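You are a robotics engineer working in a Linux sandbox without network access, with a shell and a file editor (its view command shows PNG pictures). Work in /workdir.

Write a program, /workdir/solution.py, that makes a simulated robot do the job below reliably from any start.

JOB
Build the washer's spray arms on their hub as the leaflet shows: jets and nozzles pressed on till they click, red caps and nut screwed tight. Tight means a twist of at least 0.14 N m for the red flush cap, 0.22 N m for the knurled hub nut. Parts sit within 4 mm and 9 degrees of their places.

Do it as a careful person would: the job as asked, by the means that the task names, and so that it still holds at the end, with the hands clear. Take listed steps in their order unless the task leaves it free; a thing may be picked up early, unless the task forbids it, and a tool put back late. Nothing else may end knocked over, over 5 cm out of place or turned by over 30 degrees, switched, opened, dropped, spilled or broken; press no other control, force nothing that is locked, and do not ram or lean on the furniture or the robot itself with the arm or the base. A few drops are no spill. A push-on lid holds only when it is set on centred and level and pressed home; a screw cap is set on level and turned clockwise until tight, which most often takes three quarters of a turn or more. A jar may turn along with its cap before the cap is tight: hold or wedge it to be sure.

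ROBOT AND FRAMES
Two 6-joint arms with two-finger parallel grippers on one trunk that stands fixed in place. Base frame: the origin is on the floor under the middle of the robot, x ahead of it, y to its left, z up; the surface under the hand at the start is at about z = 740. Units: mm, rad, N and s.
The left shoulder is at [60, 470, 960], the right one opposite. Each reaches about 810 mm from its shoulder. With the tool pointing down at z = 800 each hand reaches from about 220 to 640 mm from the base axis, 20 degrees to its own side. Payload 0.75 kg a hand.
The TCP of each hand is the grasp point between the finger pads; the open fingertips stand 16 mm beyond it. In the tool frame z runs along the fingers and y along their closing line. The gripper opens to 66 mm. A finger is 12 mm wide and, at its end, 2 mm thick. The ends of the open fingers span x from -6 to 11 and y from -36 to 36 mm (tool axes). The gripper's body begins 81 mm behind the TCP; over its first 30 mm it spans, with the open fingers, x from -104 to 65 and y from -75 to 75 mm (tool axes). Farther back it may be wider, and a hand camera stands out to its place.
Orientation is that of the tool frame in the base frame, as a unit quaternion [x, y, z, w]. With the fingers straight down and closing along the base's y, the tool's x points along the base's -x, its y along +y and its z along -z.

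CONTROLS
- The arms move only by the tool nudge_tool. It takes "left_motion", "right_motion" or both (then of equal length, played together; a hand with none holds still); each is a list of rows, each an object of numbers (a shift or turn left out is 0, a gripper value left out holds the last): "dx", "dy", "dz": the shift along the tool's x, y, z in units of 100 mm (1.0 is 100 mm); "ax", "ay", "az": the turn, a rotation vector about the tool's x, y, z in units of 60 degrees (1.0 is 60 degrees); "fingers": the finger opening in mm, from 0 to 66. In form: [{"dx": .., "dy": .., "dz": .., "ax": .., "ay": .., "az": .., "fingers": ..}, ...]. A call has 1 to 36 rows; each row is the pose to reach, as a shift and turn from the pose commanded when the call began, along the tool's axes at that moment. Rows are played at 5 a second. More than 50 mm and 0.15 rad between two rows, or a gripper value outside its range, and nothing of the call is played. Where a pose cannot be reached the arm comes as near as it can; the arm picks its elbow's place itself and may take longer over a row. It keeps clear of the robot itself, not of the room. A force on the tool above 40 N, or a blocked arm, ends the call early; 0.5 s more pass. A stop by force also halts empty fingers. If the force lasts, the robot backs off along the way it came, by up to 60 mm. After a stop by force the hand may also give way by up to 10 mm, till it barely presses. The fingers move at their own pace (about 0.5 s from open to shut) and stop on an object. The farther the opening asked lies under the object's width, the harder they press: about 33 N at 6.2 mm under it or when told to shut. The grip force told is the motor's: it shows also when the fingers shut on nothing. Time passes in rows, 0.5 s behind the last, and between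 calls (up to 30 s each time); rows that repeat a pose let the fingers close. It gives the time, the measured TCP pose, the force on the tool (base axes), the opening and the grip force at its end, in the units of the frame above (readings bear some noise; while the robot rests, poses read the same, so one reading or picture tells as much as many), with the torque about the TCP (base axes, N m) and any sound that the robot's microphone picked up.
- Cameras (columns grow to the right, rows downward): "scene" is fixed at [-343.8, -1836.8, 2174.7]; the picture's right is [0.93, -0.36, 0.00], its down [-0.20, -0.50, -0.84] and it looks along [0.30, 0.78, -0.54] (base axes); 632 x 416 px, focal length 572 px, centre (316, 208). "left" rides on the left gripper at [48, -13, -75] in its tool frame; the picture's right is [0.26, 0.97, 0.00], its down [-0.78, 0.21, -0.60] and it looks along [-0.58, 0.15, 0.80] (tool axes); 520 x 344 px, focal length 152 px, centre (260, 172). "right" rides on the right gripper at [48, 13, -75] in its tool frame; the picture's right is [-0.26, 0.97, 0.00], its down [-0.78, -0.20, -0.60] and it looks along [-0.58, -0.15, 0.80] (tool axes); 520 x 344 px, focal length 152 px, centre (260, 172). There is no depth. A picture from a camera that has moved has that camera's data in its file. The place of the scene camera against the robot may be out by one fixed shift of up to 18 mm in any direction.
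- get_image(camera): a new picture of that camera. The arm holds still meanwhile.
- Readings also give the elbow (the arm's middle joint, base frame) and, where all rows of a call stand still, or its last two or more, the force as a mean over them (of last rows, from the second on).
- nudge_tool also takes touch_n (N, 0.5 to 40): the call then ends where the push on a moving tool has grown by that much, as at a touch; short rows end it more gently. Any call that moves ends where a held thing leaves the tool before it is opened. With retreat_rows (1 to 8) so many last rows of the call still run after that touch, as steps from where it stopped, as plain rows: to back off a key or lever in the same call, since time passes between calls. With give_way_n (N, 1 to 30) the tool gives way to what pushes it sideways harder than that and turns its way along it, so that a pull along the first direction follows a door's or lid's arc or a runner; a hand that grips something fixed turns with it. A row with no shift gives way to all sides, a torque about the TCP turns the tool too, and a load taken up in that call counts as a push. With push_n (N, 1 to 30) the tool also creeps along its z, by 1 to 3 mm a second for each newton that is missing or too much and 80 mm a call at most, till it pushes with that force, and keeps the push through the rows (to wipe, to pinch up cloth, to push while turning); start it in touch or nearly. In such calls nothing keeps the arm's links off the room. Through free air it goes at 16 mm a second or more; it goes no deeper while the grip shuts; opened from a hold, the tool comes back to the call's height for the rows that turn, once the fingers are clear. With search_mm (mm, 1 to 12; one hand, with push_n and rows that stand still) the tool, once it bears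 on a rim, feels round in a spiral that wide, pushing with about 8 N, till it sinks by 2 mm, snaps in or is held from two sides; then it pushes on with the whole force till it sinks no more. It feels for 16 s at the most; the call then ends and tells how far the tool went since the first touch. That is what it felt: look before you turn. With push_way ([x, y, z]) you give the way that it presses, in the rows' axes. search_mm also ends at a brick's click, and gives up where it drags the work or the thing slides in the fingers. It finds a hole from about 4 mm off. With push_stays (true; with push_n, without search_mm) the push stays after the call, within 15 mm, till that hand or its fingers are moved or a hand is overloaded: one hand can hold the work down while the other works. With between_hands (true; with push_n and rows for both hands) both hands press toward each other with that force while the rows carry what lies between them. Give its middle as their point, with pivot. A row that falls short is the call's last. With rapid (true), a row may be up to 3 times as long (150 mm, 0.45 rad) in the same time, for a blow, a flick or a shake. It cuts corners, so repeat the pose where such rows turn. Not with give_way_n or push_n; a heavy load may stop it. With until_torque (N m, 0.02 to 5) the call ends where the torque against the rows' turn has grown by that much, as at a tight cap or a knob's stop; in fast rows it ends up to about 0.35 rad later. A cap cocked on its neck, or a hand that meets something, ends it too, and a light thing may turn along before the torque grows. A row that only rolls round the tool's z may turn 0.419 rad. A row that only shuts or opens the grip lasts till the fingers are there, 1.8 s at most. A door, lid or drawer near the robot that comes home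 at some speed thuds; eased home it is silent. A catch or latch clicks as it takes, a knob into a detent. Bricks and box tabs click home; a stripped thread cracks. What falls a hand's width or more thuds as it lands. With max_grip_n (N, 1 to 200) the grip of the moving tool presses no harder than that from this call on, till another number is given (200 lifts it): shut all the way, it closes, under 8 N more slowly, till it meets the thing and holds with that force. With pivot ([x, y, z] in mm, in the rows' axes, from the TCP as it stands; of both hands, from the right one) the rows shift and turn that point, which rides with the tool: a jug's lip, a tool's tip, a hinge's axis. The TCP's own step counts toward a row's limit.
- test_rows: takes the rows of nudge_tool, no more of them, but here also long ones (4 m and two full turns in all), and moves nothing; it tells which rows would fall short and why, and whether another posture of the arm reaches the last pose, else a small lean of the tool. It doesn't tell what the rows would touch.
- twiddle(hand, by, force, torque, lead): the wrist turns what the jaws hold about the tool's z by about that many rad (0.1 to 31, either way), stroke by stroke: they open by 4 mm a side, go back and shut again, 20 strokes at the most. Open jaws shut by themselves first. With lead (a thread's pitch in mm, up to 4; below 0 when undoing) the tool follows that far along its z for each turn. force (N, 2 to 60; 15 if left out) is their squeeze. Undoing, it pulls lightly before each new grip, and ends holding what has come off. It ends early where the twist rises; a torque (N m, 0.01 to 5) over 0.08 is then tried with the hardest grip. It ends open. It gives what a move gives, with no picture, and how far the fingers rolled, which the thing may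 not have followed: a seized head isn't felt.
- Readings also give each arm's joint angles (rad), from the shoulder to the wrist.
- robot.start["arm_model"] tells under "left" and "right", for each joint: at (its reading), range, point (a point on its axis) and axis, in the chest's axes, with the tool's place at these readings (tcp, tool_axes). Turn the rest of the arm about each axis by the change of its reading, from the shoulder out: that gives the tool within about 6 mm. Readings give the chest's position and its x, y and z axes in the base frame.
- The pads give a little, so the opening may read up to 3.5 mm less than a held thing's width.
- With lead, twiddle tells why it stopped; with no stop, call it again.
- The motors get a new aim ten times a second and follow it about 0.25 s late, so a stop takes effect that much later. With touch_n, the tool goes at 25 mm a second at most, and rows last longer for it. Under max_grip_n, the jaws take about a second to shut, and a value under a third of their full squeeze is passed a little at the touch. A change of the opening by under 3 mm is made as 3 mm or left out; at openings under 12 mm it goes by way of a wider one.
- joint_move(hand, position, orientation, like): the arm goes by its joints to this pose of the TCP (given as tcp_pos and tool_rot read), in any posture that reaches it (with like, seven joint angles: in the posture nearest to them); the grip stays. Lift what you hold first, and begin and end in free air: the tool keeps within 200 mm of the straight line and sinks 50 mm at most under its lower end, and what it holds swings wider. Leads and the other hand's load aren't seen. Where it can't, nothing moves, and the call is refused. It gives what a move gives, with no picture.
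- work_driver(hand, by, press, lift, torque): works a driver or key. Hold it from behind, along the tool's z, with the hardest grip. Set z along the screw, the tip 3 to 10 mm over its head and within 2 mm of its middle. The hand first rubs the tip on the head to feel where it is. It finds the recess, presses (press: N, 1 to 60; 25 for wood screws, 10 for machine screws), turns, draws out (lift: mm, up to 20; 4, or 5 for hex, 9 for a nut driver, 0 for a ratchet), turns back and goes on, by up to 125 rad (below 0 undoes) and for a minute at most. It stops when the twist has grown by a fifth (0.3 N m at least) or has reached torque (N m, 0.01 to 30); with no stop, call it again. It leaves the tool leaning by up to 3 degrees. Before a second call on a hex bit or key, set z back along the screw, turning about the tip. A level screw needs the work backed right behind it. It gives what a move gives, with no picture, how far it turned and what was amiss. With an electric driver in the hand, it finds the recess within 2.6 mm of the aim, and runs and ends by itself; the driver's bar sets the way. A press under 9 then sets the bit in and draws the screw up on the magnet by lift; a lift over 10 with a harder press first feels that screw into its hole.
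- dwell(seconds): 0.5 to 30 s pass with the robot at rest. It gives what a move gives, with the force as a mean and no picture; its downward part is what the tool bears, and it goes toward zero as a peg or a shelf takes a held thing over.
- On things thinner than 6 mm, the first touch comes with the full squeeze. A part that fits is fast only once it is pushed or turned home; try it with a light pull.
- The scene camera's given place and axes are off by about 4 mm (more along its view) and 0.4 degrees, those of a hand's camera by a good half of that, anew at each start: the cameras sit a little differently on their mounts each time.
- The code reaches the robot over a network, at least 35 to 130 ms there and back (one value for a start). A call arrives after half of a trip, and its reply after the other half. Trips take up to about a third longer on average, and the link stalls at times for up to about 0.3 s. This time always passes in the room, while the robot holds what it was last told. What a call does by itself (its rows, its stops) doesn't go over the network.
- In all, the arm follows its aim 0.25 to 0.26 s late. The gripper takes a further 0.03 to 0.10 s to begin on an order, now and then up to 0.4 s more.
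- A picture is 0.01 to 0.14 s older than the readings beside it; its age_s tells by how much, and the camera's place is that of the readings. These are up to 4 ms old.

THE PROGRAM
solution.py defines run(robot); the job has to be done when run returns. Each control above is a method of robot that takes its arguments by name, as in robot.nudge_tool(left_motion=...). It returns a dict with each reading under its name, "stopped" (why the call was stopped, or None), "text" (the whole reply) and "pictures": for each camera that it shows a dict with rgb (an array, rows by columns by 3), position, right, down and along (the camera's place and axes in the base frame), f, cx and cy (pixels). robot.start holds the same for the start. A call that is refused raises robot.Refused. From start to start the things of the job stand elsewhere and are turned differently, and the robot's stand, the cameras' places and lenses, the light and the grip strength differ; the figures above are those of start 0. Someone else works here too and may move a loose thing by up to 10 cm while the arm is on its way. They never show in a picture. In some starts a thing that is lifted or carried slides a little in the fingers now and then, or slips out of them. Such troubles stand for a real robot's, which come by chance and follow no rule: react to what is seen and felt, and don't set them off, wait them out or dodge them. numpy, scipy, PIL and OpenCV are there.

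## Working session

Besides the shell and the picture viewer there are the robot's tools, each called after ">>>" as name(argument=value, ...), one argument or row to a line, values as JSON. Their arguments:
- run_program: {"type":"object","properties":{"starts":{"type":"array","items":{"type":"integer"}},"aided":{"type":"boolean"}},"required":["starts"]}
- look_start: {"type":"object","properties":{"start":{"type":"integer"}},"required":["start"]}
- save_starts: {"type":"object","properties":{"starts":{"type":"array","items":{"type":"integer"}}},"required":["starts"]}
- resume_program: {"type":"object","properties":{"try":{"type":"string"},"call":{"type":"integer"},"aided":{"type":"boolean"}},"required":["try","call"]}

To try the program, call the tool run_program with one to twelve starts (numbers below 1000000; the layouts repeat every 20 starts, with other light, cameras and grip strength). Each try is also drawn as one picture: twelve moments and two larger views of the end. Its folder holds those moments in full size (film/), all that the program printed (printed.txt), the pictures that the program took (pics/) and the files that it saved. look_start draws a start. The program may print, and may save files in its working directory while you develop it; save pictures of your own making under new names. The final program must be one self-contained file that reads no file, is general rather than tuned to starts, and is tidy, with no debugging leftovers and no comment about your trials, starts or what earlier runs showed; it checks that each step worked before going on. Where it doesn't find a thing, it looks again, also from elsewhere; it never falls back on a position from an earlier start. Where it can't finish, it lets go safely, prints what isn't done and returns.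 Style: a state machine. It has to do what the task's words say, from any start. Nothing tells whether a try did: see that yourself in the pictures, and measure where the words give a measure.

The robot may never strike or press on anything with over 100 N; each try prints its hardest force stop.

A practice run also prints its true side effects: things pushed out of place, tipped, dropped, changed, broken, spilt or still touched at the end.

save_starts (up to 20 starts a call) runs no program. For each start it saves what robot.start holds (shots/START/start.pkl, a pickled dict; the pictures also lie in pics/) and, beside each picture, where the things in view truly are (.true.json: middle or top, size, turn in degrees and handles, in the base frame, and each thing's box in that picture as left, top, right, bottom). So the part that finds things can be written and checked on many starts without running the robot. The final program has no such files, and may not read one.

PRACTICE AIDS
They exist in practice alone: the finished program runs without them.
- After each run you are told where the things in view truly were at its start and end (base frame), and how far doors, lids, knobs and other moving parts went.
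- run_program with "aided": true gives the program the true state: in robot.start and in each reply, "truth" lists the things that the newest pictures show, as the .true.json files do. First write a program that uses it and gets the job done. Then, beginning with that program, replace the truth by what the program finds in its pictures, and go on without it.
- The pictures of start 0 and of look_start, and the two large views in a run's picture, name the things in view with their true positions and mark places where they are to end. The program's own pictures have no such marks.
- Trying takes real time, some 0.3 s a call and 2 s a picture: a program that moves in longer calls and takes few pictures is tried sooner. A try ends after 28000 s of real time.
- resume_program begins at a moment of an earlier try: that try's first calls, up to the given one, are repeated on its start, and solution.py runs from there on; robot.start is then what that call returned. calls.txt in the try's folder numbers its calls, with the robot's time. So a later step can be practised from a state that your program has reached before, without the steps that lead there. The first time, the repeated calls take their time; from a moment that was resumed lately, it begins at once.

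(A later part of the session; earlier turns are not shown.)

```bash
cd /workdir && sed -n 295,348p src/g_job.py; cat src/f_plan.py src/c_parts.py
```

```text
        hold.p = R.T @ (p - tcp) * [1, 0, 1]
        hold.taken = hold.p, hold.R
        self.hold, hand.heard = hold, ""
        hand.relax(rest=0)

    def holds_on(self):
        return self.hold is not None and self.hand.opening > self.hold.kind.width - 6

    def look_at_load(self):
        """Takes a picture, reads from it how the part sits in the fingers, and blanks the part out."""
        if not self.holds_on():
            raise Setback("it has left the fingers")
        view, hold = self.shoot(), self.hold
        tcp, R = view.tool
        taken, upright = tcp + R @ hold.taken[0], R @ hold.taken[1]
        axes = block_diag(upright, R)
        doubt = axes @ np.diag(np.array([1.2, 1.2, 1.1, 0.015, 0.05, 0.015]) ** 2) @ axes.T
        fits = []
        for slid in (0, 4, -4, 8, 12, 16):
            part = Thing(hold.kind, taken - UP * slid)
            part.R = upright
            adjust([view], [part], (6, 4, 3, 2, 1.5), [doubt], [WOBBLE * 1e-4])
            fits.append((part.match - 0.1 * (slid != 0) - 0.01 * norm(part.p - taken + UP * slid) ** 2, part))
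            if fits[-1][0] > 0.8:
                break
        part = max(fits, key=lambda fit: fit[0])[1]
        hold.seen = part.match > (0.4 if hold.kind.long else 0.45)
        if hold.seen:
            hold.p, hold.R = R.T @ (part.p - tcp), R.T @ part.R
        view.mask(part.at(hold.kind.hull))
        return view

    def set_aside(self):
        """Finds room on the bench for the part in the hand."""
        hold, blocks = self.hold, self.obstacles(self.part)
        self.seat.shunned.add((hold.hand, hold.tilt))
        places = sorted(self.free_places(self.part), key=lambda place: self.wrist_reach(hold.hand, place) - 3 * place.match)
        self.move = cheapest(Move(cost, hold, heading, place, heading)
                             for place in places[:30] for cost, heading in [hold.best_heading(place, blocks)])
        if self.move.cost == math.inf:
            raise Setback("there is no room to put it down")
        return self.put_down

    def put_down(self):
        place, heading = self.move.place, self.move.place_heading
        self.go(*self.hold.tool_pose(place.p + UP * 25, heading), rest=2)
        self.look_at_load()
        for height in (5, -1.5) if self.hold.seen else (17, 11, 5, -1.5):
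            if not self.hand.blocked():
                self.carry(place.p + UP * height, heading, step=4, free=False)
        self.part.p, self.part.R = np.r_[self.held_at()[:2], TABLE], rot_z(heading)
        self.let_go()
        return self.choose



# ---------------------------------------------------------------- choosing grips

TILTS = [rad(t) for t in (0, 12, 24, 35, 44, 50, 55)]
SWINGS = [rad(s) for s in (0, 15, -15, 30, -30, 45, -45, 60, -60, 80, -80, 100, -100, 125, -125, 150, -150)]


def grid(xs, ys, zs):
    return np.array(list(itertools.product(xs, ys, zs)), float)


def finger_points():
    """Points on one finger; y counts from its inner face."""
    sections = []
    for z in (16, 10, 3, -5, -14, -24, -35, -47, -60):
        back, front, outer = (np.interp(-z, (-16, 0, 20, 38, 62), sizes) for sizes in (
            (-1, -6, -14, -28, -28), (8.6, 11, 16, 28, 28), (2.5, 9.5, 18, 27, 30)))
        sections.append(grid(np.linspace(back, front, 3 if z > -10 else 5), np.linspace(0, outer, 2 if z > -10 else 3), [z]))
    return np.vstack(sections)


FINGER = finger_points()
GRIPPER = np.vstack([
    grid((-20, -7, 7, 20), np.linspace(-76, 76, 13), [-73]), grid((-20, 20), np.linspace(-76, 76, 13), [-96]),
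    *[grid([x], (-24, -12, 0, 12, 24), [z]) for x, z in ((33, -85), (45, -75), (55, -69), (66, -79), (52, -92))],
    grid(np.linspace(-115, -35, 6), (-30, -15, 0, 15, 30), [-95]),
    grid([25], (-35, -18, 0, 18, 35), np.linspace(-110, -240, 9))])


@functools.lru_cache(maxsize=None)
def hand_points(opening):
    finger = FINGER + [0, opening / 2, 0]
    return np.vstack([finger, finger * [1, -1, 1], GRIPPER])


def clearance(points, blocks):
    """How far points stay from blocks, room overhead counting threefold."""
    level, upright = gaps(points, blocks)
    return np.hypot(np.maximum(level, 0), 3 * np.maximum(upright, 0)).min(initial=99)


class Hold:
    """How a part sits in a hand: its place and its axes in the tool frame."""

    def __init__(self, hand, kind, tilt):
        self.hand, self.kind, self.tilt = hand, kind, tilt
        R = tool_axes(0, tilt)
        lowest = 16 * math.cos(tilt) + max(8.6 * math.sin(tilt), -math.sin(tilt))
        self.p, self.R = R.T @ [(R @ PAD)[0], 0, -kind.grip_height - lowest], R.T
        self.room = clearance((GRIPPER - self.p) @ self.R, Thing(kind, np.zeros(3)).blocks())
        self.taken, self.seen = (self.p, self.R), True

    def tool_pose(self, p, heading):
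        """Where the tool is when the part stands upright at p."""
        R = rot_z(heading) @ self.R.T
        return p - R @ self.p, R

    def part_pose(self, p, R):
        return p + R @ self.p, R @ self.R

    def sound(self):
        """Whether the part is still held as it was meant to be."""
        tips = (np.array([(8.6, 0, 16), (-1, 0, 16)]) - self.p) @ self.R
        turned = norm(to_rotvec(tool_axes(0, self.tilt) @ self.R))
        return self.seen and turned < 0.17 and 1 < tips[:, 2].min() < self.kind.grip_height + 4.5

    def cost(self, p, heading, blocks, lift):
        """How awkward it is to have the part at p, coming straight down from lift above it."""
        tcp, R = self.tool_pose(p, heading)
        low = self.hand.angles(tcp, R)
        high = low if low is None else self.hand.angles(tcp + UP * lift, R, low[3])
        least_bend = 0.52 if p[2] < TABLE + 5 else 0.68
        if high is None or min(low[2], high[2]) < least_bend or low[4] * high[4] < 0 or min(abs(low[4]), abs(high[4])) < 0.2:
            return math.inf
        room = min(self.room, clearance(hand_points(self.kind.jaws) @ R.T + tcp, blocks))
        if room < 3:
            return math.inf
        looking = self.hand.angles(tcp + UP * (lift + 50), R, high[3])
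        wrist_flips = looking is not None and (looking[4] * np.sign(low[4]) < 0.15 or abs(looking[3]) > 1.5)
        return (5 * wrist_flips + (max(0, 16 - room) / 5) ** 2 + (wrap(heading - self.hand.azimuth(p)) / 1.2) ** 2
                + (max(0, 0.95 - high[2]) / 0.18) ** 2 + (max(0, 0.5 - abs(low[4])) / 0.25) ** 2
                + (low[3] / 1.5) ** 2 + (self.tilt / 0.7) ** 2)

    def best_heading(self, place, blocks, lift=30.0, sweep=0.0):
        """Cost and heading of the best way to have the part at a place, and to turn it clockwise by sweep."""
        blocks = blocks[gaps(place.p[None], blocks)[0][0] < 260]
        azimuth = self.hand.azimuth(place.p)
        headings = (place.yaw, place.yaw + math.pi) if self.kind.long else [azimuth + swing for swing in SWINGS]
        best = math.inf, azimuth
        for heading in headings:
            cost = 0.0
            for turned in np.linspace(0, sweep, math.ceil(sweep / 0.4) + 1):
                cost = max(cost, self.cost(place.p, heading - turned, blocks, lift))
                if cost >= best[0]:
                    break
            best = min(best, (cost, heading))
        return best


class Move(NamedTuple):
    """One way to take a part from where it is to a place."""
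    cost: float
    hold: Hold = None
    pick_heading: float = 0.0
    place: Thing = None
    place_heading: float = 0.0


def cheapest(moves):
    return min(moves, key=lambda move: move.cost, default=Move(math.inf))


class Options:
    """For each hand and tilt, the best way to have a part at one place."""

    def __init__(self, hands, place, blocks, lift=30.0, sweep=0.0):
        self.place, self.ways = place, {}
        for hand in hands:
            if norm((place.p - shoulder(hand.side))[:2]) < 790:
                for tilt in TILTS:
                    self.ways[hand, tilt] = Hold(hand, place.kind, tilt).best_heading(place, blocks, lift, sweep)

    def cost(self):
        return min((cost for cost, _ in self.ways.values()), default=math.inf)

    def move_to(self, goal):
        return cheapest(Move(cost + goal.ways[key][0], Hold(key[0], self.place.kind, key[1]), heading,
                             goal.place, goal.ways[key][1]) for key, (cost, heading) in self.ways.items() if key in goal.ways)


# ---------------------------------------------------------------- the parts (mm)

def circle(radius, x=0.0, y=0.0):
    a = np.linspace(0, 2 * math.pi, max(24, int(5 * radius)), endpoint=False)
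    return np.c_[x + radius * np.cos(a), y + radius * np.sin(a)]


def outline(quarter):
    """Closed anticlockwise line, a point each mm, from its first quarter."""
    quarter = np.array(quarter, float)
    half = np.vstack([quarter, quarter[::-1] * [-1, 1]])
    corners = np.vstack([half, -half, half[:1]])
    run = np.r_[0, np.cumsum(np.linalg.norm(np.diff(corners, axis=0), axis=1))]
    at = np.arange(0, run[-1] - 0.5, 1.0)
    return np.c_[np.interp(at, run, corners[:, 0]), np.interp(at, run, corners[:, 1])]


def lathe(profile, x=0.0, z=0.0):
    return np.vstack([np.c_[c, np.full(len(c), z + h)] for r, h in profile for c in [circle(r, x)]])


# How the inside of an edge differs from its outside, as weights of red, green and blue.
DARK, BLUISH, BRASS, ANY = (-0.33, -0.33, -0.33), (-2.0, 0.0, 1.8), (1.2, 0.5, -1.2), None
BLUE, RED, YELLOW, GREEN = (-1.0, 0.0, 0.6), (0.6, -1.0, 0.0), (0.45, 0.3, -1.0), (-0.7, 0.6, -0.3)


class Body:
    """A convex piece, seen by its silhouette."""

    def __init__(self, points, colour):
        self.points, self.colour, self.x = points, colour, round(points[:, 0].mean())

    def edges(self, view, p, R):
        points = self.points @ R.T + p
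        pixels, depth = view.project(points)
        if depth.min() < 15:
            return np.zeros((0, 3)), np.zeros((0, 2))
        ring = cv2.convexHull(pixels.astype("f4"), returnPoints=False)[:, 0]
        ring = np.r_[ring, ring[0]]
        run = np.r_[0, np.cumsum(np.linalg.norm(np.diff(pixels[ring], axis=0), axis=1))]
        at = np.arange(1.0, run[-1], 2.0)
        side = np.searchsorted(run, at) - 1
        along = (pixels[ring[side + 1]] - pixels[ring[side]]) / np.diff(run)[side, None]
        return np.array([np.interp(at, run, c) for c in points[ring].T]).T, along[:, ::-1] * [1, -1]


class Wall:
    """An upright wall along a line: its foot shows where it faces the camera, else its top."""

    def __init__(self, line, foot, top, colour, near_only=False):
        self.line, self.foot, self.top, self.colour = line, foot, top, colour
        self.near_only, self.x = near_only, round(line[:, 0].mean())
        along = np.roll(line, -1, 0) - np.roll(line, 1, 0)
        self.along = np.c_[along / np.linalg.norm(along, axis=1)[:, None], np.zeros(len(line))]
        self.outward = np.cross(self.along, UP)

    def edges(self, view, p, R):
        eye = R.T @ (view.position - p)
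        facing = ((eye[:2] - self.line) * self.outward[:, :2]).sum(1) > 0
        points = np.c_[self.line, np.where(facing, self.foot, self.top)] @ R.T + p
        pixels, depth = view.project(points)
        along = view.project(points + self.along @ R.T)[0] - pixels
        length = np.linalg.norm(along, axis=1) + 1e-6
        spaced = np.diff(np.cumsum(length.clip(0, 2.5)) // 2.5, prepend=0) > 0
        keep = spaced & (depth > 15) & (eye[2] > self.top + 3) & (facing | (not self.near_only))
        return points[keep], (along[:, ::-1] * [-1, 1] / length[:, None])[keep]


class Kind:
    """What is known of one sort of part. Its frame is at the middle of its underside.
    pieces are what the cameras see; blocks, as (x, half length, half width, rounding, top), the room it takes."""

    def __init__(self, name, length, width, height, pieces, blocks=None, grip_height=5.0, colour=None):
        self.name, self.length, self.width, self.height = name, length, width, height
        self.pieces, self.grip_height, self.colour = pieces, grip_height, colour
        self.blocks = np.array(blocks or [(0, 0, 0, width / 2, height)], float)
        self.long = length > width
        self.jaws = min(66.0, width + 16.0)
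        rim = pieces[0].line[::10] if self.long else circle(width / 2)[::int(width / 4)]
        self.underside = np.c_[rim, np.zeros(len(rim))]
        self.hull = np.vstack([self.underside, self.underside + UP * self.blocks[0, 4]])

    def fitted_with(self, seats):
        """The looks of an arm that carries the parts of some seats in place of their pegs."""
        fitted = copy.copy(self)
        fitted.pieces = [piece for piece in self.pieces if piece.x not in [seat.offset for seat in seats]] + [
            Body(seat.kind.pieces[0].points + [seat.offset, 0, seat.height], seat.kind.colour) for seat in seats]
        return fitted


def coloured(name, profile, colour, grip_height=5.0):
    width = 2 * max(r for r, _ in profile)
    return Kind(name, width, width, profile[-1][1], [Body(lathe(profile), colour)], None, grip_height, colour)


WASH_LINE = outline([(172, 0), (172, 7), (167, 14), (158, 17), (38, 20), (16, 26), (0, 26)])
RINSE_LINE = outline([(146, 0), (146, 4), (140, 9.5), (34, 10.5), (12, 21), (0, 21)])
JET_PEGS, CAP_STUDS, NOZZLE_PEGS = (50, -50, 95, -95), (152, -152), (130, 90, 50, -50, -90, -130)
SHAFT_TOP, STUD_TOP = 115.0, 129.0

HUB = Kind("hub", 110, 110, STUD_TOP, [Wall(outline([(55, 0), (55, 55), (0, 55)]), 0, 6, DARK)],
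           [(0, 55, 55, 0, 11), (0, 0, 0, 27, 30), (0, 6, 9, 0, SHAFT_TOP), (0, 0, 0, 4, STUD_TOP)])
JET = coloured("blue jet", [(9.4, 0), (9.4, 12), (7.3, 15.5), (3.5, 18)], BLUE)
NOZZLE = coloured("yellow nozzle", [(7.8, 0), (7.8, 11.5), (4, 17)], YELLOW)
CAP = coloured("red cap", [(13.4, 0), (13.4, 14.5), (12.4, 16)], RED)
SPACER = coloured("green spacer", [(17, 0), (17, 26)], GREEN, 8)
RING = Kind("white ring", 40, 40, 9, [Wall(circle(20), 0, 9, ANY), Wall(circle(11.5), 9, 9, ANY)], None, 2)
NUT = Kind("hub nut", 36, 36, 17,
           [Wall(circle(17.5), 3.5, 17, ANY), Wall(circle(17.5), 17, 17, ANY, near_only=True),
            *[Wall(circle(radius), 16.4, 16.4, DARK) for radius in (4.4, 4.5, 4.6)]])
WASH_ARM = Kind("wash arm", 344, 52, 33,
                [Wall(WASH_LINE, 0, 24, BLUISH), Wall(outline([(9.8, 0), (9.8, 6.8), (0, 6.8)]), 24, 24, ANY),
                 *[Wall(circle(2.5, x), 33, 33, DARK) for x in JET_PEGS]],
                [(0, 154, 0, 19, 24), (0, 14, 0, 26, 24), *[(x, 0, 0, 5.5, 33) for x in JET_PEGS + CAP_STUDS]], 6)
RINSE_ARM = Kind("rinse arm", 292, 42, 24,
                 [Wall(RINSE_LINE, 0, 16, DARK),
                  *[Body(lathe([(4, 16), (4, 23), (3, 24)], x), BRASS) for x in NOZZLE_PEGS]],
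                 [(0, 136, 0, 10.5, 16), (0, 6, 0, 21, 16), *[(x, 0, 0, 4, 24) for x in NOZZLE_PEGS]], 3)


class Thing:
    """One part, and where it is thought to be."""

    def __init__(self, kind, p, yaw=0.0):
        self.kind, self.p, self.R = kind, np.array(p, float), rot_z(yaw)
        self.match = 0.0

    @property
    def yaw(self):
        return math.atan2(self.R[1, 0], self.R[0, 0])

    def at(self, points):
        return np.asarray(points, float) @ self.R.T + self.p

    def blocks(self):
        """Rows of x, y, the cosine and sine of the turn, half length, half width, rounding and top."""
        own, way = self.kind.blocks, np.array([math.cos(self.yaw), math.sin(self.yaw)])
        return np.c_[self.p[:2] + own[:, :1] * way, np.tile(way, (len(own), 1)), own[:, 1:4], self.p[2] + own[:, 4]]


def gaps(points, blocks):
    """Level and upright distances from each point to each block, negative inside."""
    dx, dy = points[:, :1] - blocks[:, 0], points[:, 1:2] - blocks[:, 1]
    along = np.maximum(abs(dx * blocks[:, 2] + dy * blocks[:, 3]) - blocks[:, 4], 0)
    across = np.maximum(abs(dy * blocks[:, 2] - dx * blocks[:, 3]) - blocks[:, 5], 0)
    return np.hypot(along, across) - blocks[:, 6], points[:, 2:] - blocks[:, 7]


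def blocks_of(things):
    return np.vstack([thing.blocks() for thing in things] + [[(1e4, 0, 1, 0, 0, 0, 0, 0)]])


def room_around(thing, others):
    """The level distance from a thing to the nearest of some others."""
    return gaps(thing.at(np.vstack([thing.kind.underside, [0, 0, 0]])), blocks_of(others))[0].min()
```

```bash
cd /workdir && cat src/d_view.py src/e_survey.py
```

```text
# ---------------------------------------------------------------- pictures

# A finger in the tool frame, y counted from its inner face: convex lumps, and edges with the span used.
FINGER_LUMPS = ([(8.6, 2.4, 16), (8.6, 0, 16), (-1, 0, 16), (21, 28, -44), (21, 0, -44), (-26, 5, -55), (-26, 28, -55)],
                [(x, y, z) for x, z in ((19, -38), (26, -45), (29, -52), (24, -62), (-20, -62)) for y in (0, 26)])
FINGER_EDGES = (((8.6, 2.45, 16), (15.94, 18.15, -20), 0.1, 0.8), ((6, 0, 16), (-0.88, 0, 16), 0.25, 0.75),
                ((-0.88, 0, 16), (-21.17, 5.64, -40), 0.05, 0.8))
EDGE_SHRINK = 0.3       # pixels by which a light ground eats into a darker thing


class Camera:
    """The camera on a hand."""

    def __init__(self, hand):
        self.hand = hand
        picture = hand.robot.start["pictures"][hand.name]
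        p, R = forward(hand.side, hand.q)
        self.mount, self.mount_axes = R.T @ (picture["position"] - p), R.T @ self.axes(picture)
        self.mount_error = np.zeros(3)
        self.white = np.full(3, 140.0)

    @staticmethod
    def axes(picture):
        left, _, right = np.linalg.svd(np.array([picture[k] for k in ("right", "down", "along")], float).T)
        return left @ right

    def shoot(self):
        return View(self, self.hand.robot.get_image(camera=self.hand.name)["pictures"][self.hand.name])

    def learn_white(self, views):
        """Takes the table's colour as neutral."""
        xs, ys = np.arange(320, 660, 8.0), np.arange(-400, 400, 8.0)
        colours = np.vstack([image[seen > 0] for view in views for image, seen in [view.ground(TABLE, xs, ys)]])
        colours = colours[colours.max(1) * self.white.max() < 245]
        self.white = self.white * np.median(colours / (colours[:, 1:2] + 0.01), 0) * np.median(colours[:, 1])

    def learn_mount(self, views):
        """Finds from the fingers' edges how the camera truly sits against them."""
        for reach in (12, 8, 5, 3, 2):
            rows, misses = [], []
            for view in views:
                view.place()
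                for sign, (a, b, begin, end) in itertools.product((1, -1), FINGER_EDGES):
                    points = view.on_finger(np.linspace(a, b, 2), sign)
                    ends, inside = view.project(points)[0], view.project(view.on_finger([(0, 3, -5)], sign))[0][0]
                    normal = (ends[1] - ends[0])[::-1] * [1, -1] / norm(ends[1] - ends[0])
                    normal *= np.sign(normal @ (ends[0] - inside))
                    count = max(3, int(norm(ends[1] - ends[0]) * (end - begin) / 4))
                    points = points[0] + np.linspace(begin, end, count)[:, None] * (points[1] - points[0])
                    normals = np.tile(normal, (count, 1))
                    offset, contrast = view.strongest(points, normals, DARK, reach)
                    rows.append((-view.gradient(points, normals) @ view.tool[1])[contrast > 0.12])
                    misses.append(offset[contrast > 0.12])
            J, miss = np.vstack(rows), np.concatenate(misses)
            step = np.zeros(3)
            for _ in range(8):
                weight = 1 / (1 + ((miss - J @ step) / (reach / 4)) ** 2)
                step = np.linalg.solve(J.T @ (J * weight[:, None]) + np.eye(3), J.T @ (weight * miss))
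            self.mount_error += step


class View:
    """One picture, with the place that it was taken from."""

    def __init__(self, camera, picture):
        self.camera, self.hand, self.opening = camera, camera.hand, camera.hand.opening
        R = camera.axes(picture) @ camera.mount_axes.T
        self.q = fit_angles(self.hand.side, self.hand.q, picture["position"] - R @ camera.mount, R, 300)
        self.focal, self.centre = float(picture["f"]), np.array([picture["cx"], picture["cy"]], float)
        self.rgb = cv2.GaussianBlur(picture["rgb"].astype("f4"), (0, 0), 0.6)
        self.wobble = np.zeros(6)
        self.place()
        self.mask_fingers()

    def place(self):
        """Puts the camera where the arm's known errors and this picture's own wobble say."""
        self.tool = p, R = self.hand.pose(self.q)
        R = R @ from_rotvec(self.hand.errors[15:])
        self.position = p + R @ (self.camera.mount + self.camera.mount_error) + self.wobble[:3]
        self.axes = from_rotvec(self.wobble[3:]) @ R @ self.camera.mount_axes

    def by_errors(self):
        """How the camera shifts and turns with each of the arm's errors."""
        side, (p, R), foot = self.hand.side, self.tool, shoulder(self.hand.side)
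        bent = self.q + joint_errors(side, self.q, self.hand.errors)
        joints = jacobian(side, bent, self.position - self.hand.errors[10:13])
        flat = np.eye(3)[:2]
        return np.hstack([joints, joints[:, 1:5] * gravity_torque(side, self.q)[1:5], np.eye(6)[:, :3],
                          np.hstack([np.cross(flat, self.position - foot), flat]).T,
                          np.hstack([np.cross(R.T, self.position - p), R.T]).T])

    def on_finger(self, points, sign):
        points = (np.array(points, float) + [0, self.opening / 2, 0]) * [1, sign, 1]
        return points @ self.tool[1].T + self.tool[0]

    def mask_fingers(self):
        self.hidden = np.zeros(self.rgb.shape[:2], "u1")
        self.hidden[int(self.centre[1] + 0.5 * self.focal):] = 1
        for sign, lump in itertools.product((1, -1), FINGER_LUMPS):
            self.mask(self.on_finger(lump, sign))
        self.hidden[:2] = self.hidden[:, :2] = self.hidden[:, -2:] = 1

    def mask(self, points):
        hull = cv2.convexHull(self.project(points)[0].astype("i4"))
        cv2.fillConvexPoly(self.hidden, hull, 1)
        cv2.polylines(self.hidden, [hull], True, 1, 7)

    def project(self, points):
        local = (points - self.position) @ self.axes
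        return local[..., :2] / np.maximum(local[..., 2:], 1.0) * self.focal + self.centre, local[..., 2]

    def at_height(self, pixel, z):
        ray = self.axes @ np.r_[(pixel - self.centre) / self.focal, 1]
        return self.position + ray * (z - self.position[2]) / min(ray[2], -1e-3)

    def shows(self, points):
        pixels, depth = self.project(points)
        column, row = np.clip(pixels, 0, np.array(self.hidden.shape[::-1]) - 1).astype(int).T
        return (self.hidden[row, column].T == 0) & (depth > 15)

    def sample(self, pixels):
        pixels = (pixels - 0.5).astype("f4")
        colours = cv2.remap(self.rgb, pixels[..., 0], pixels[..., 1], cv2.INTER_LINEAR, borderMode=cv2.BORDER_REPLICATE)
        return colours / self.camera.white.astype("f4")

    def ground(self, z, xs, ys):
        """The picture laid flat on a level plane (rows along y), and its pixels per mm there."""
        points = np.stack(np.broadcast_arrays(xs[None], ys[:, None], z), -1)
        pixels, depth = self.project(points)
        sharpness = self.focal * np.sqrt(max(self.position[2] - z, 0) / np.maximum(depth, 15) ** 3)
        steep = self.position[2] - z > 0.4 * np.linalg.norm(points - self.position, axis=-1)
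        return self.sample(pixels), sharpness * steep * self.shows(points)

    def gradient(self, points, normals):
        """Pixels that edge points move along their normals for each mm of shift."""
        local = (points - self.position) @ self.axes
        sideways = -(normals * local[:, :2]).sum(1) / local[:, 2]
        return np.c_[normals, sideways] * self.focal / local[:, 2:] @ self.axes.T

    def contrasts(self, points, normals, colour, reach):
        """Contrast across each edge point, at offsets of half a pixel out to reach."""
        steps = np.arange(-math.ceil(2 * reach) - 3, math.ceil(2 * reach) + 4) / 2
        across = self.project(points)[0][:, None] + steps[:, None] * normals[:, None]
        along = normals[:, None, ::-1] * [1, -1]
        profile = (self.sample(across - along) + self.sample(across) + self.sample(across + along)) / 3
        change = profile[:, :-4] - profile[:, 4:]
        if colour is ANY:
            return steps[2:-2], np.linalg.norm(change, axis=2) / 1.7
        return steps[2:-2] + EDGE_SHRINK, change @ np.array(colour, "f4")

    def strongest(self, points, normals, colour, reach):
        """Offset and contrast of the likeliest edge near each edge point."""
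        steps, contrast = self.contrasts(points, normals, colour, reach)
        before, middle, after = contrast[:, :-2], contrast[:, 1:-1], contrast[:, 2:]
        peaks = np.where((middle >= before) & (middle >= after), middle, 0)
        best = np.arange(len(points)), np.argmax(peaks * np.exp(-0.5 * (steps[1:-1] / reach) ** 2), 1)
        bend = np.minimum(before - 2 * middle + after, -1e-6)[best]
        return steps[1:-1][best[1]] + np.clip(0.25 * (before - after)[best] / bend, -0.5, 0.5), peaks[best]

    def edges(self, thing):
        """The visible edge points of a thing, piece by piece."""
        for piece in thing.kind.pieces:
            points, normals = piece.edges(self, thing.p, thing.R)
            visible = self.shows(points) & (np.linalg.norm(points - self.position, axis=1) < 480)
            if visible.sum() >= 3:
                yield points[visible], normals[visible], piece.colour

    def spots(self, kind, z):
        """Middles of the patches that have a part's colour and size, at its height over z."""
        r, g, b = (self.rgb / self.camera.white.astype("f4")).transpose(2, 0, 1)
        total = r + g + b + 0.2
        coloured_as = {JET: (b - r > 0.16 * total) & (b > 1.25 * g), CAP: (r - g > 0.22 * total) & (g < 1.5 * b + 0.1),
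                       NOZZLE: (g - b > 0.14 * total) & (r - g < 0.2 * total) & (r > 0.95 * g),
                       SPACER: (g - r > 0.12 * total) & (g > 1.15 * b)}[kind]
        _, _, sizes, middles = cv2.connectedComponentsWithStats(coloured_as.astype("u1"))
        found = []
        for size, middle in zip(sizes[1:], middles[1:]):
            p = self.at_height(middle + 0.5, z + kind.height / 2) - UP * kind.height / 2
            if size[4] < 10 or norm(p - self.position) > 520 or self.position[2] - z < 0.25 * norm(p - self.position):
                continue
            points = kind.pieces[0].points + p
            area = cv2.contourArea(cv2.convexHull(self.project(points)[0].astype("f4")))
            if 0.5 * area < size[4] < 1.6 * area and self.shows(points).mean() > 0.85:
                found.append(p)
        return found


# ---------------------------------------------------------------- fitting shapes to pictures

ERROR_SPREAD = np.r_[[0.012] * 3, [0.035] * 3, 0.001, 0.001, 0.006, 0.006, [5.0] * 3, [0.004] * 2, [0.004] * 3]
FAINTEST_EDGE = 0.05
EDGE_SWELL = 0.3        # pixels by which all of a thing's edges may look too far in or out


def spread(level, height, yaw=1e-5, tilt=1e-5):
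    """Covariance of a shift (mm) and a turn (rad)."""
    return np.diag(np.array([level, level, height, tilt, tilt, yaw]) ** 2.0)


WOBBLE = spread(0.5, 0.5, 0.003, 0.003)


def adjust(views, things, reaches, doubts, wobbles=None, hands=()):
    """Moves things, and corrects the hands given, till the drawn edges lie on the seen ones.
    doubts and wobbles are the prior covariances of the things and of the views."""
    priors = [np.diag(ERROR_SPREAD ** 2)] * len(hands) + list(doubts) + list(wobbles or [WOBBLE] * len(views))
    information = block_diag(*map(np.linalg.inv, priors))
    ends = np.cumsum([len(prior) for prior in priors])
    slot = dict(zip([*hands, *things, *views], np.split(np.arange(ends[-1]), ends[:-1])))
    x = np.concatenate([hand.errors for hand in hands] + [np.zeros(6 * len(things))] + [v.wobble for v in views])
    for reach in reaches:
        blocks, tally = [], {thing: np.zeros(2) for thing in things}
        for view in views:
            view.place()
            by_errors = view.by_errors() if view.hand in hands else None
            for thing in things:
                pieces = [(points, normals, *view.strongest(points, normals, colour, reach))
                          for points, normals, colour in view.edges(thing)]
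                if not pieces:
                    continue
                points, normals, offset, contrast = map(np.concatenate, zip(*pieces))
                tally[thing] += ((contrast > FAINTEST_EDGE) & (abs(offset) < 1.2)).sum(), len(offset)
                g = view.gradient(points, normals)
                by_view = -np.hstack([g, np.cross(points - view.position, g)])
                J, columns = [g, np.cross(points - thing.p, g), by_view], [slot[thing], slot[view]]
                if by_errors is not None:
                    J, columns = J + [by_view @ by_errors], columns + [slot[view.hand]]
                weight = (contrast > FAINTEST_EDGE) / (0.5 ** 2 + (0.05 / (contrast + 1e-6)) ** 2)
                blocks.append((np.hstack(J), np.concatenate(columns), offset, weight))
        step = np.zeros(len(x))
        for scale in (reach, reach / 2, reach / 3):
            H, b = information.copy(), -information @ x
            for J, columns, offset, weight in blocks:
                weight = weight / (1 + ((offset - J @ step[columns]) / scale) ** 2) ** 2
                weighted = J.T * weight
                weighted -= np.outer(weighted.sum(1), weight) / (weight.sum() + EDGE_SWELL ** -2)
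                H[np.ix_(columns, columns)] += weighted @ J
                b[columns] += weighted @ offset
            step = np.linalg.solve(H, b)
        x += step
        for hand in hands:
            hand.errors = x[slot[hand]]
        for thing in things:
            thing.p, thing.R = thing.p + step[slot[thing][:3]], from_rotvec(step[slot[thing][3:]]) @ thing.R
            thing.match = tally[thing][0] / max(tally[thing][1], 12)
        for view in views:
            view.wobble = x[slot[view]]
            view.place()


def snap(views, thing, distance, turn=0.0):
    """Shifts and turns a thing to where its edges have most contrast, trying all of a small range."""
    shifts = np.linspace(-distance, distance, 2 * min(int(distance / 0.7), 12) + 1)
    turns = np.linspace(-turn, turn, 2 * min(int(turn / 0.006), 16) + 1)
    tries = np.array(list(itertools.product(shifts, shifts, turns)))
    score = -0.2 * np.linalg.norm(tries / [distance, distance, turn + 1e-9], axis=1)
    for view in views:
        for points, normals, colour in view.edges(thing):
            g = view.gradient(points, normals)
            offsets = np.c_[g[:, :2], np.cross(points - thing.p, g)[:, 2]] @ tries.T
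            steps, contrast = view.contrasts(points, normals, colour, min(abs(offsets).max() + 1, 60))
            index = np.clip(np.round((offsets - steps[0]) * 2).astype(int), 0, len(steps) - 1)
            score += np.take_along_axis(np.tanh(contrast / 0.2), index, 1).sum(0)
    x, y, yaw = tries[np.argmax(score)]
    thing.p, thing.R = thing.p + [x, y, 0], rot_z(yaw) @ thing.R


# ---------------------------------------------------------------- finding things

def find_plate(view):
    """Where one picture puts the hub's black plate: a dark square on a light ground."""
    xs, ys = np.arange(280, 700, 3.0), np.arange(-400, 400, 3.0)
    image, sharpness = view.ground(TABLE + 5, xs, ys)
    seen = (sharpness > 0.2).astype("f4")
    dark = (image.mean(2) < 0.45) * seen
    x, y = np.meshgrid(*[np.arange(-78, 79, 3.0)] * 2)
    square = np.maximum(abs(x), abs(y))
    shares, covers = [], []
    for zone in ((square < 51) & (np.hypot(x, y) > 40), square > 63):
        dark_part, cover = (cv2.filter2D(a, -1, zone.astype("f4") / zone.sum(), borderType=cv2.BORDER_CONSTANT)
                            for a in (dark, seen))
        shares.append(dark_part / (cover + 0.03))
        covers.append(cover)
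    score = (shares[0] - 1.5 * shares[1]) * (np.minimum(*covers) > 0.6)
    row, column = np.unravel_index(np.argmax(score), score.shape)
    return np.array([xs[column], ys[row], TABLE]) if score[row, column] > 0.45 else None


def clusters(points, radius):
    """Middles of the groups among points, with their counts, the fullest first."""
    points, groups = np.array(points).reshape(-1, 3), []
    while len(points):
        near = np.linalg.norm(points[:, None] - points, axis=2) < radius
        group = near[np.argmax(near.sum(1))]
        groups.append((np.median(points[group], 0), group.sum()))
        points = points[~group]
    return groups


def on_bench(p, hub, astray=0.0):
    """Whether p is in the work area, or at most astray beyond it, and not on the leaflet."""
    x, y = (p - hub.p)[:2]
    return -235 < x < 290 + astray and abs(y) < 560 + astray / 2 and not (x > 255 and abs(y) < 260)


def find_hub(views):
    """The hub's rough place, and where each picture that shows it puts it."""
    sightings = {view: p for view in views for p in [find_plate(view)] if p is not None}
    if not sightings:
        raise Setback("the hub was not found")
    hub = Thing(HUB, clusters(list(sightings.values()), 45)[0][0])
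    return hub, {view: p for view, p in sightings.items() if norm(p - hub.p) < 60}


def calibrate(hands, views):
    """Works out both arms' errors and the hub's place from pictures of the hub and the coloured parts."""
    hub, sightings = find_hub(views)
    close = list(sightings)
    if min(sum(view.hand is hand for view in close) for hand in hands) < 3:
        raise Setback("the hub was seen too seldom")
    loose = spread(20, 10, 0.04, 0.03)
    for view in close:
        view.wobble = np.r_[hub.p - sightings[view], 0, 0, 0]
        adjust([view], [hub], (6, 5, 4, 3, 2), [spread(1e-3, 1e-3)], [loose])
    for slack in (0.1, 0.01, 0.001):
        adjust(close, [hub], (4, 3), [spread(20, 1e-3, 0.03)], [WOBBLE + loose * slack] * len(close), hands)
    for view in views:
        view.place()
    for radius, reaches in ((20, (5, 4, 3)), (8, (3, 2, 2, 1.5))):
        parts = [Thing(kind, p) for kind in (JET, NOZZLE, CAP, SPACER)
                 for p, count in clusters([p for view in views for p in view.spots(kind, TABLE)], radius)
                 if count > 1 and on_bench(p, hub)]
        adjust(views, [hub] + parts, reaches, [spread(20, 1e-3, 0.03)] + [spread(10, 1e-3)] * len(parts), None, hands)
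    return hub


def find_outlines(views, kind, low, high, z=TABLE):
    """Places in a rectangle where the pictures agree on the outline of a part's top, best first."""
    cell = 3.0 if kind.long else 1.5
    margin = kind.length / 2 + 5
    xs, ys = (np.arange(a - margin, b + margin, cell) for a, b in zip(low, high))
    top = kind.pieces[0].top
    field, total = np.zeros((len(ys), len(xs)), complex), 0.02
    for view in views:
        image, sharpness = view.ground(z + top, xs, ys)
        slope = (cv2.Sobel(image, -1, 1, 0) + 1j * cv2.Sobel(image, -1, 0, 1)) ** 2
        direction = slope.mean(2)
        weight = cv2.erode(np.minimum(sharpness, 1.0), np.ones((3, 3))) ** 3
        field, total = field + weight * direction / (abs(direction) + 0.2 ** 2), total + weight
    field /= total
    walls = [piece for piece in kind.pieces if isinstance(piece, Wall) and abs(piece.top - top) < 1 and not piece.near_only]
    half = int(margin / cell)
    best, best_yaw = np.zeros(field.shape), np.zeros(field.shape)
    for yaw in np.arange(0, math.pi, rad(2)) if kind.long else [0.0]:
        kernel, turn = np.zeros((2 * half + 1,) * 2, complex), np.exp(1j * yaw)
        for wall in walls:
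            at = (wall.line @ [1, 1j]) * turn / cell + half * (1 + 1j)
            np.add.at(kernel, (np.round(at.imag).astype(int), np.round(at.real).astype(int)),
                      (wall.outward[:, :2] @ [1, 1j] * turn) ** 2)
        kernel /= abs(kernel).sum()
        score = sum(cv2.filter2D(part(field).astype("f4"), -1, part(kernel).astype("f4"), borderType=cv2.BORDER_CONSTANT)
                    for part in (np.real, np.imag))
        best_yaw, best = np.where(score > best, yaw, best_yaw), np.maximum(score, best)
    best = best[half:-half, half:-half]
    found = []
    while len(found) < 8 and best.max() > 0.15:
        row, column = np.unravel_index(np.argmax(best), best.shape)
        found.append(Thing(kind, (xs[column + half], ys[row + half], z), best_yaw[row + half, column + half]))
        found[-1].match = best.max()
        cv2.circle(best, (int(column), int(row)), int(kind.width * 0.75 / cell), 0, -1)
    return found


def sight(views, thing, level=4.0, height=0.7):
    """Fits a part to pictures taken near it, given how well its place is known; False if it is not there."""
    seen = Thing(thing.kind, thing.p, thing.yaw)
    snap(views[:1], seen, 2 * level, 0.05 * seen.kind.long)
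    adjust(views, [seen], (3, 2, 1.5), [spread(level, height, 0.05 if seen.kind.long else 1e-5)], wobbles_of(views))
    thing.match = seen.match
    if seen.match > 0.5:
        thing.p, thing.R = seen.p, seen.R
    return seen.match > 0.5


def find_on_axis(views, place, span):
    """A part that sits at its place or up to span above it; None if there is none."""
    tries = [Thing(place.kind, place.p + UP * height, place.yaw) for height in np.arange(0, span, 4.0)]
    for thing in tries:
        sight(views, thing, 2.5, 2)
    best = max(tries, key=lambda thing: thing.match)
    return best if best.match > (0.75 if place.kind.colour else 0.55) else None


def wobbles_of(views):
    """The last picture is the measure, since the hand goes on from there."""
    return [WOBBLE * 0.5] * (len(views) - 1) + [WOBBLE * 0.02]


def measure_carrier(views, carrier, filled):
    """The hub, or an arm on it with some seats filled, as pictures taken from just above show it."""
    seen = Thing(carrier.kind.fitted_with(filled), carrier.p, carrier.yaw)
    if carrier.kind is HUB:
        adjust(views, [seen], (3, 2, 1.5), [spread(1.5, 0.8, 0.005)], wobbles_of(views))
        return seen
    snap(views[:1], seen, 1.0, 0.09)
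    adjust(views, [seen], (3, 2, 1.5), [spread(1.2, 0.8, 0.05, 0.004)], wobbles_of(views))
    if seen.match < 0.3:
        raise Setback(f"the {carrier.kind.name} is not seen on the hub")
    return seen


def take_stock(views, hub, known, wanted, astray=0.0):
    """Finds on the bench as many parts of each kind as wanted lists, apart from the known ones."""
    found = []
    low, high = hub.p[:2] + [-230, -550 - astray / 2], hub.p[:2] + [290 + astray, 550 + astray / 2]
    for kind in (WASH_ARM, RINSE_ARM, JET, NOZZLE, CAP, SPACER, RING, NUT):
        if kind not in wanted:
            continue
        if kind.colour:
            spots = [p for view in views for p in view.spots(kind, TABLE)]
            candidates = [Thing(kind, p) for p, _ in clusters(spots, 9)]
        else:
            candidates = find_outlines(views, kind, low, high)
        least = 0.55 if kind.long else 0.25
        taken = 0
        for thing in candidates:
            if taken == wanted.count(kind) or not on_bench(thing.p, hub, astray) or not (kind.colour or thing.match > least):
                continue
            if gaps(thing.p[None], blocks_of([hub] + [other for other in known + found if other.p[2] < TABLE + 5]))[0].min() < 4:
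                continue
            adjust(views, [thing], (3, 2, 1.5), [spread(4, 1e-3, 0.05 if kind.long else 1e-5)], [WOBBLE * 1e-3] * len(views))
            if thing.match > 0.5:
                found.append(thing)
                taken += 1
    return found
```

```bash
cd /workdir && cat src/x_rec.py tr.py mkres.py tt.py ed.py jb.py; ls runs | tail -30
```

```text
# ---- development only
import pickle, time, traceback, copy
np.set_printoptions(precision=2, suppress=True, linewidth=170)
LOG = []
class Recorder:
    def __init__(s, robot):
        s.r = robot; s.start = robot.start; s.Refused = robot.Refused; LOG.append(('start', {}, robot.start))
    def __getattr__(s, name):
        def call(**kw):
            try: rep = getattr(s.r, name)(**kw)
            except s.r.Refused as e:
                LOG.append((name, kw, str(e))); raise
            keep = dict(rep)
            if name == 'get_image':
                keep['pictures'] = {k: dict(v, rgb=cv2.imencode('.jpg', v['rgb'], [cv2.IMWRITE_JPEG_QUALITY, 97, cv2.IMWRITE_JPEG_SAMPLING_FACTOR, cv2.IMWRITE_JPEG_SAMPLING_FACTOR_444])[1]) for k, v in rep['pictures'].items()}
            else: keep['pictures'] = {}
            keep['text'] = keep['text'][-400:] if keep.get('stopped') or keep.get('heard') else ''
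            LOG.append((name, kw, keep)); return rep
        return call
NOTES = []
def note(tag, **kw): NOTES.append((len(LOG) - 1, tag, kw))
def _th(t): return None if t is None else (t.kind.name, t.p.copy(), t.R.copy(), t.match)
def _snap(J):
    return dict(hand=J.hand.name, seat=J.seats.index(J.seat), part=_th(J.part), place=_th(getattr(J, 'place', None)), hub=_th(J.hub),
                hold=J.hold and (J.hold.p.copy(), J.hold.R.copy(), J.hold.tilt), pose=J.hand.pose(), goal=J.hand.goal,
                loose=[_th(t) for t in J.loose], mounted=[_th(t) for t in J.mounted()],
                move=J.move and J.move.hold and (J.move.cost, J.move.hold.hand.name, J.move.hold.tilt, J.move.pick_heading, _th(J.move.place), J.move.place_heading),
                cal={h.name: (h.errors.copy(), J.cameras[h].mount_error.copy(), J.cameras[h].white.copy(), h.forth.copy(), h.back.copy()) for h in J.hands})
def _wrap(name):
    f = getattr(Job, name)
    @functools.wraps(f)
    def g(J, *a, **k):
        note('>' + name, args=[x for x in a if isinstance(x, (int, float))], **_snap(J))
        try: r = f(J, *a, **k)
        except Exception as e:
            note('!' + name, error=repr(e), **_snap(J)); raise
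        note('<' + name, **_snap(J)); return r
    setattr(Job, name, g)
for _n in list(vars(Job)):
    if callable(vars(Job)[_n]) and not isinstance(vars(Job)[_n], staticmethod) and _n not in ('__init__', 'run', 'carrier', 'straight_place', 'mounted', 'obstacles', 'held_at', 'shoot', 'free_places', 'go', 'use', 'carry', 'shortfall', 'on_peg', 'holds_on', 'clicked', 'report'): _wrap(_n)
_adjust = adjust
def adjust(views, things, *a, **k):
    before = [_th(t) for t in things]; _adjust(views, things, *a, **k)
    if len(views) < 6: note('adjust', before=before, after=[_th(t) for t in things], views=[(v.index, v.position.copy(), v.axes.copy(), v.wobble.copy()) for v in views])
_vinit = View.__init__
def _vi(v, *a):
    v.index = len(LOG) - 1; _vinit(v, *a)
View.__init__ = _vi
_drive = Hand.drive
def _dr(h, path, *a, **k):
    try: _drive(h, path, *a, **k)
    finally: note('drive', hand=h.name, goal=h.goal, pose=h.pose(), push=k.get('push'), force=h.force, torque=h.torque, opening=h.opening, heard=h.heard[-60:])
Hand.drive = _dr
_run = run
def run(robot):
    try: _run(Recorder(robot))
    finally: pickle.dump((LOG, NOTES), open('log.pkl', 'wb'))
# trace: tr.py run start [from_call to_call] [-d drives] [-a adjusts]
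from dv import *
from scipy.spatial.transform import Rotation as Rot
a=[x for x in sys.argv[1:] if not x.startswith('-')]; fl=''.join(x for x in sys.argv[1:] if x.startswith('-'))
L,N=load(int(a[0]),int(a[1])); lo=int(a[2]) if len(a)>2 else 0; hi=int(a[3]) if len(a)>3 else 10**9
def tm(i):
    while not isinstance(L[i][2],dict) or 'time_s' not in L[i][2]: i-=1
    return L[i][2]['time_s']
f=lambda v,n=1:'['+' '.join('%.*f'%(n,x) for x in v)+']'
rv=lambda R:f(np.degrees(Rot.from_matrix(R).as_rotvec()))
hold=None
TOP='survey choose fetch put_down line_up slide_on press start_thread tighten search recover finish inspect check set_on set_aside take_up square_up stand_up'.split()
for i,tag,k in N:
    if 'hold' in k: hold=k['hold']
    if not lo<=i<=hi: continue
    if tag=='drive':
        if 'd' in fl:
            p,R=k['pose']; g,Rg=k['goal']
            print('   %d drive'%i,k['hand'][0],'at',f(p+(R@hold[0] if hold else 0)),'miss',f(p-g),rv(R@Rg.T),'F',f(k['force'],0),'T',f(k['torque'],2),'op %.1f'%k['opening'],'' if k['push'] is None else 'push %.0f'%np.linalg.norm(k['push']),L[i][2].get('heard','') if isinstance(L[i][2],dict) else L[i][2])
    elif tag=='adjust':
        if 'a' in fl:
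            for b,c in zip(k['before'],k['after']): print('   %d adj'%i,c[0],f(c[1]),'moved',f(c[1]-b[1]),rv(c[2]@b[2].T),'m %.2f'%c[3])
    elif tag[0]=='!': print(i,'%.0fs'%tm(i),tag,k['error'][:150])
    elif tag[0]=='>' and (tag[1:] in TOP or 's' in fl):
        if tag=='>choose' and 's' not in fl: continue
        m=k['move']
        print(i,'%.0fs'%tm(i),tag,k['args'] and f(k['args']) or '',k['hand'][0],'seat',k['seat'],*([k['part'][0],f(k['part'][1]),'cost %.1f %s tilt %.0f pick %.0f place'%(m[0],m[1],np.degrees(m[2]),np.degrees(m[3])),f(m[4][1]),'%.0f'%np.degrees(m[5])] if tag=='>fetch' else []))
    elif tag=='<look_at_load' and 'a' in fl: print('   %d hold'%i,f(k['hold'][0]),rv(k['hold'][1]))
# dev: mkres.py RUN START SEAT [extra.py] -> solution.py that resumes at the first choose of that seat
from dv import *
import base64,subprocess
L,N=load(int(sys.argv[1]),int(sys.argv[2])); seat=int(sys.argv[3])
i,_,k=[x for x in N if x[1]=='<choose' and x[2]['seat']==seat][0]
st=dict(L[0][2]); st['pictures']={n:{a:(np.asarray(b).tolist()) for a,b in p.items() if a!='rgb'} for n,p in st['pictures'].items()}; st.pop('truth',None)
last={}
for h in('left','right'):
    j=i
    while not(isinstance(L[j][2],dict) and h+'_tcp_pos' in L[j][2]): j-=1
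    last.update({a:b for a,b in L[j][2].items() if a.startswith(h)})
st0={a:b for a,b in st.items()}
blob=base64.b64encode(pickle.dumps((st0,last,k))).decode()
subprocess.run(['./mk.sh'])
open('solution.py','a').write('''
import base64
def _run(robot):
    st0,last,k=pickle.loads(base64.b64decode("%s"))
    robot.start=st0; LOG[0]=('start',{},st0); J=Job(robot); KK={x.name:x for x in list(globals().values()) if isinstance(x,Kind)}
    def th(t):
        x=Thing(KK[t[0]],t[1]); x.R=t[2].copy(); return x
    J.hub=th(k['hub']); J.loose=[th(t) for t in k['loose']]
    for s,t in zip(J.seats,k['mounted']): s.part=th(t); s.done=True
    for h in J.hands:
        h.errors,J.cameras[h].mount_error,J.cameras[h].white,h.forth,h.back=k['cal'][h.name]
        h.read(last); h.command=h.q-SAG*gravity_torque(h.side,h.q); h.goal=h.pose(); h.anchor()
    J.hand=[h for h in J.hands if h.name==k['hand']][0]
    J.survey=J.choose
    if 'hook' in globals(): hook(J)
    J.run()
'''%blob+(open(sys.argv[4]).read() if len(sys.argv)>4 else ''))
print('resume try=%s call=%d'%(last_ if 0 else '%03d_start%s'%(int(sys.argv[1]),sys.argv[2]),i))
# truth of a named thing at picture calls: tt.py run start name call...
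from dv import *
L,N=load(int(sys.argv[1]),int(sys.argv[2]))
for c in map(int,sys.argv[4:]):
    while L[c][0]!='get_image': c-=1
    for t in L[c][2].get('truth',[]):
        if sys.argv[3] in t['name']: print(c,t['name'],t['centre'],'yaw',t['yaw'],'tilt',t['tilt'],t['foot_top_z'])
import sys
def sub(path, old, new, count=1):
    s=open(path).read()
    assert s.count(old)>=1, (path, 'missing', old[:60])
    assert count!=1 or s.count(old)==1, (path, 'ambiguous', old[:60])
    open(path,'w').write(s.replace(old,new))
def between(path, a, b, new):
    s=open(path).read(); i=s.index(a); j=s.index(b,i+1)
    open(path,'w').write(s[:i]+new+s[j:])
B,C,D,E,F,G=['/workdir/src/%s.py'%n for n in 'b_hand c_parts d_view e_survey f_plan g_job'.split()]
# rebuild a Job from a log snapshot
from dv import *
G=src('a_kin','b_hand','c_parts','d_view','e_survey','f_plan','g_job'); globals().update({k:v for k,v in G.items() if not k.startswith('__')})
KK={k.name:k for k in G.values() if isinstance(k,Kind)}
def thing(t):
    x=Thing(KK[t[0]],t[1]); x.R=t[2].copy(); return x
class Rob:
    def __init__(s,L): s.start=L[0][2]
def job_at(L,N,i,tag='>choose'):
    k=[k for j,t,k in N if j<=i and t==tag][-1]; J=Job(Rob(L)); J.hub=thing(k['hub']); J.loose=[thing(t) for t in k['loose']]
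    for s,t in zip(J.seats,k['mounted']): s.part=thing(t); s.done=True
    for h in J.hands: h.errors=k['cal'][h.name][0]
    J.hand=[h for h in J.hands if h.name==k['hand']][0]; J.seat=J.seats[k['seat']]; return J
029_start0
029_start1
029_start10
029_start15
029_start2
029_start5
029_start6
029_start9
030_start6
031_start0
031_start1
031_start10
031_start15
031_start2
031_start5
031_start6
031_start9
032_start6
033_start11
033_start12
033_start13
033_start14
033_start16
033_start17
033_start18
033_start19
033_start3
033_start4
033_start7
033_start8
```

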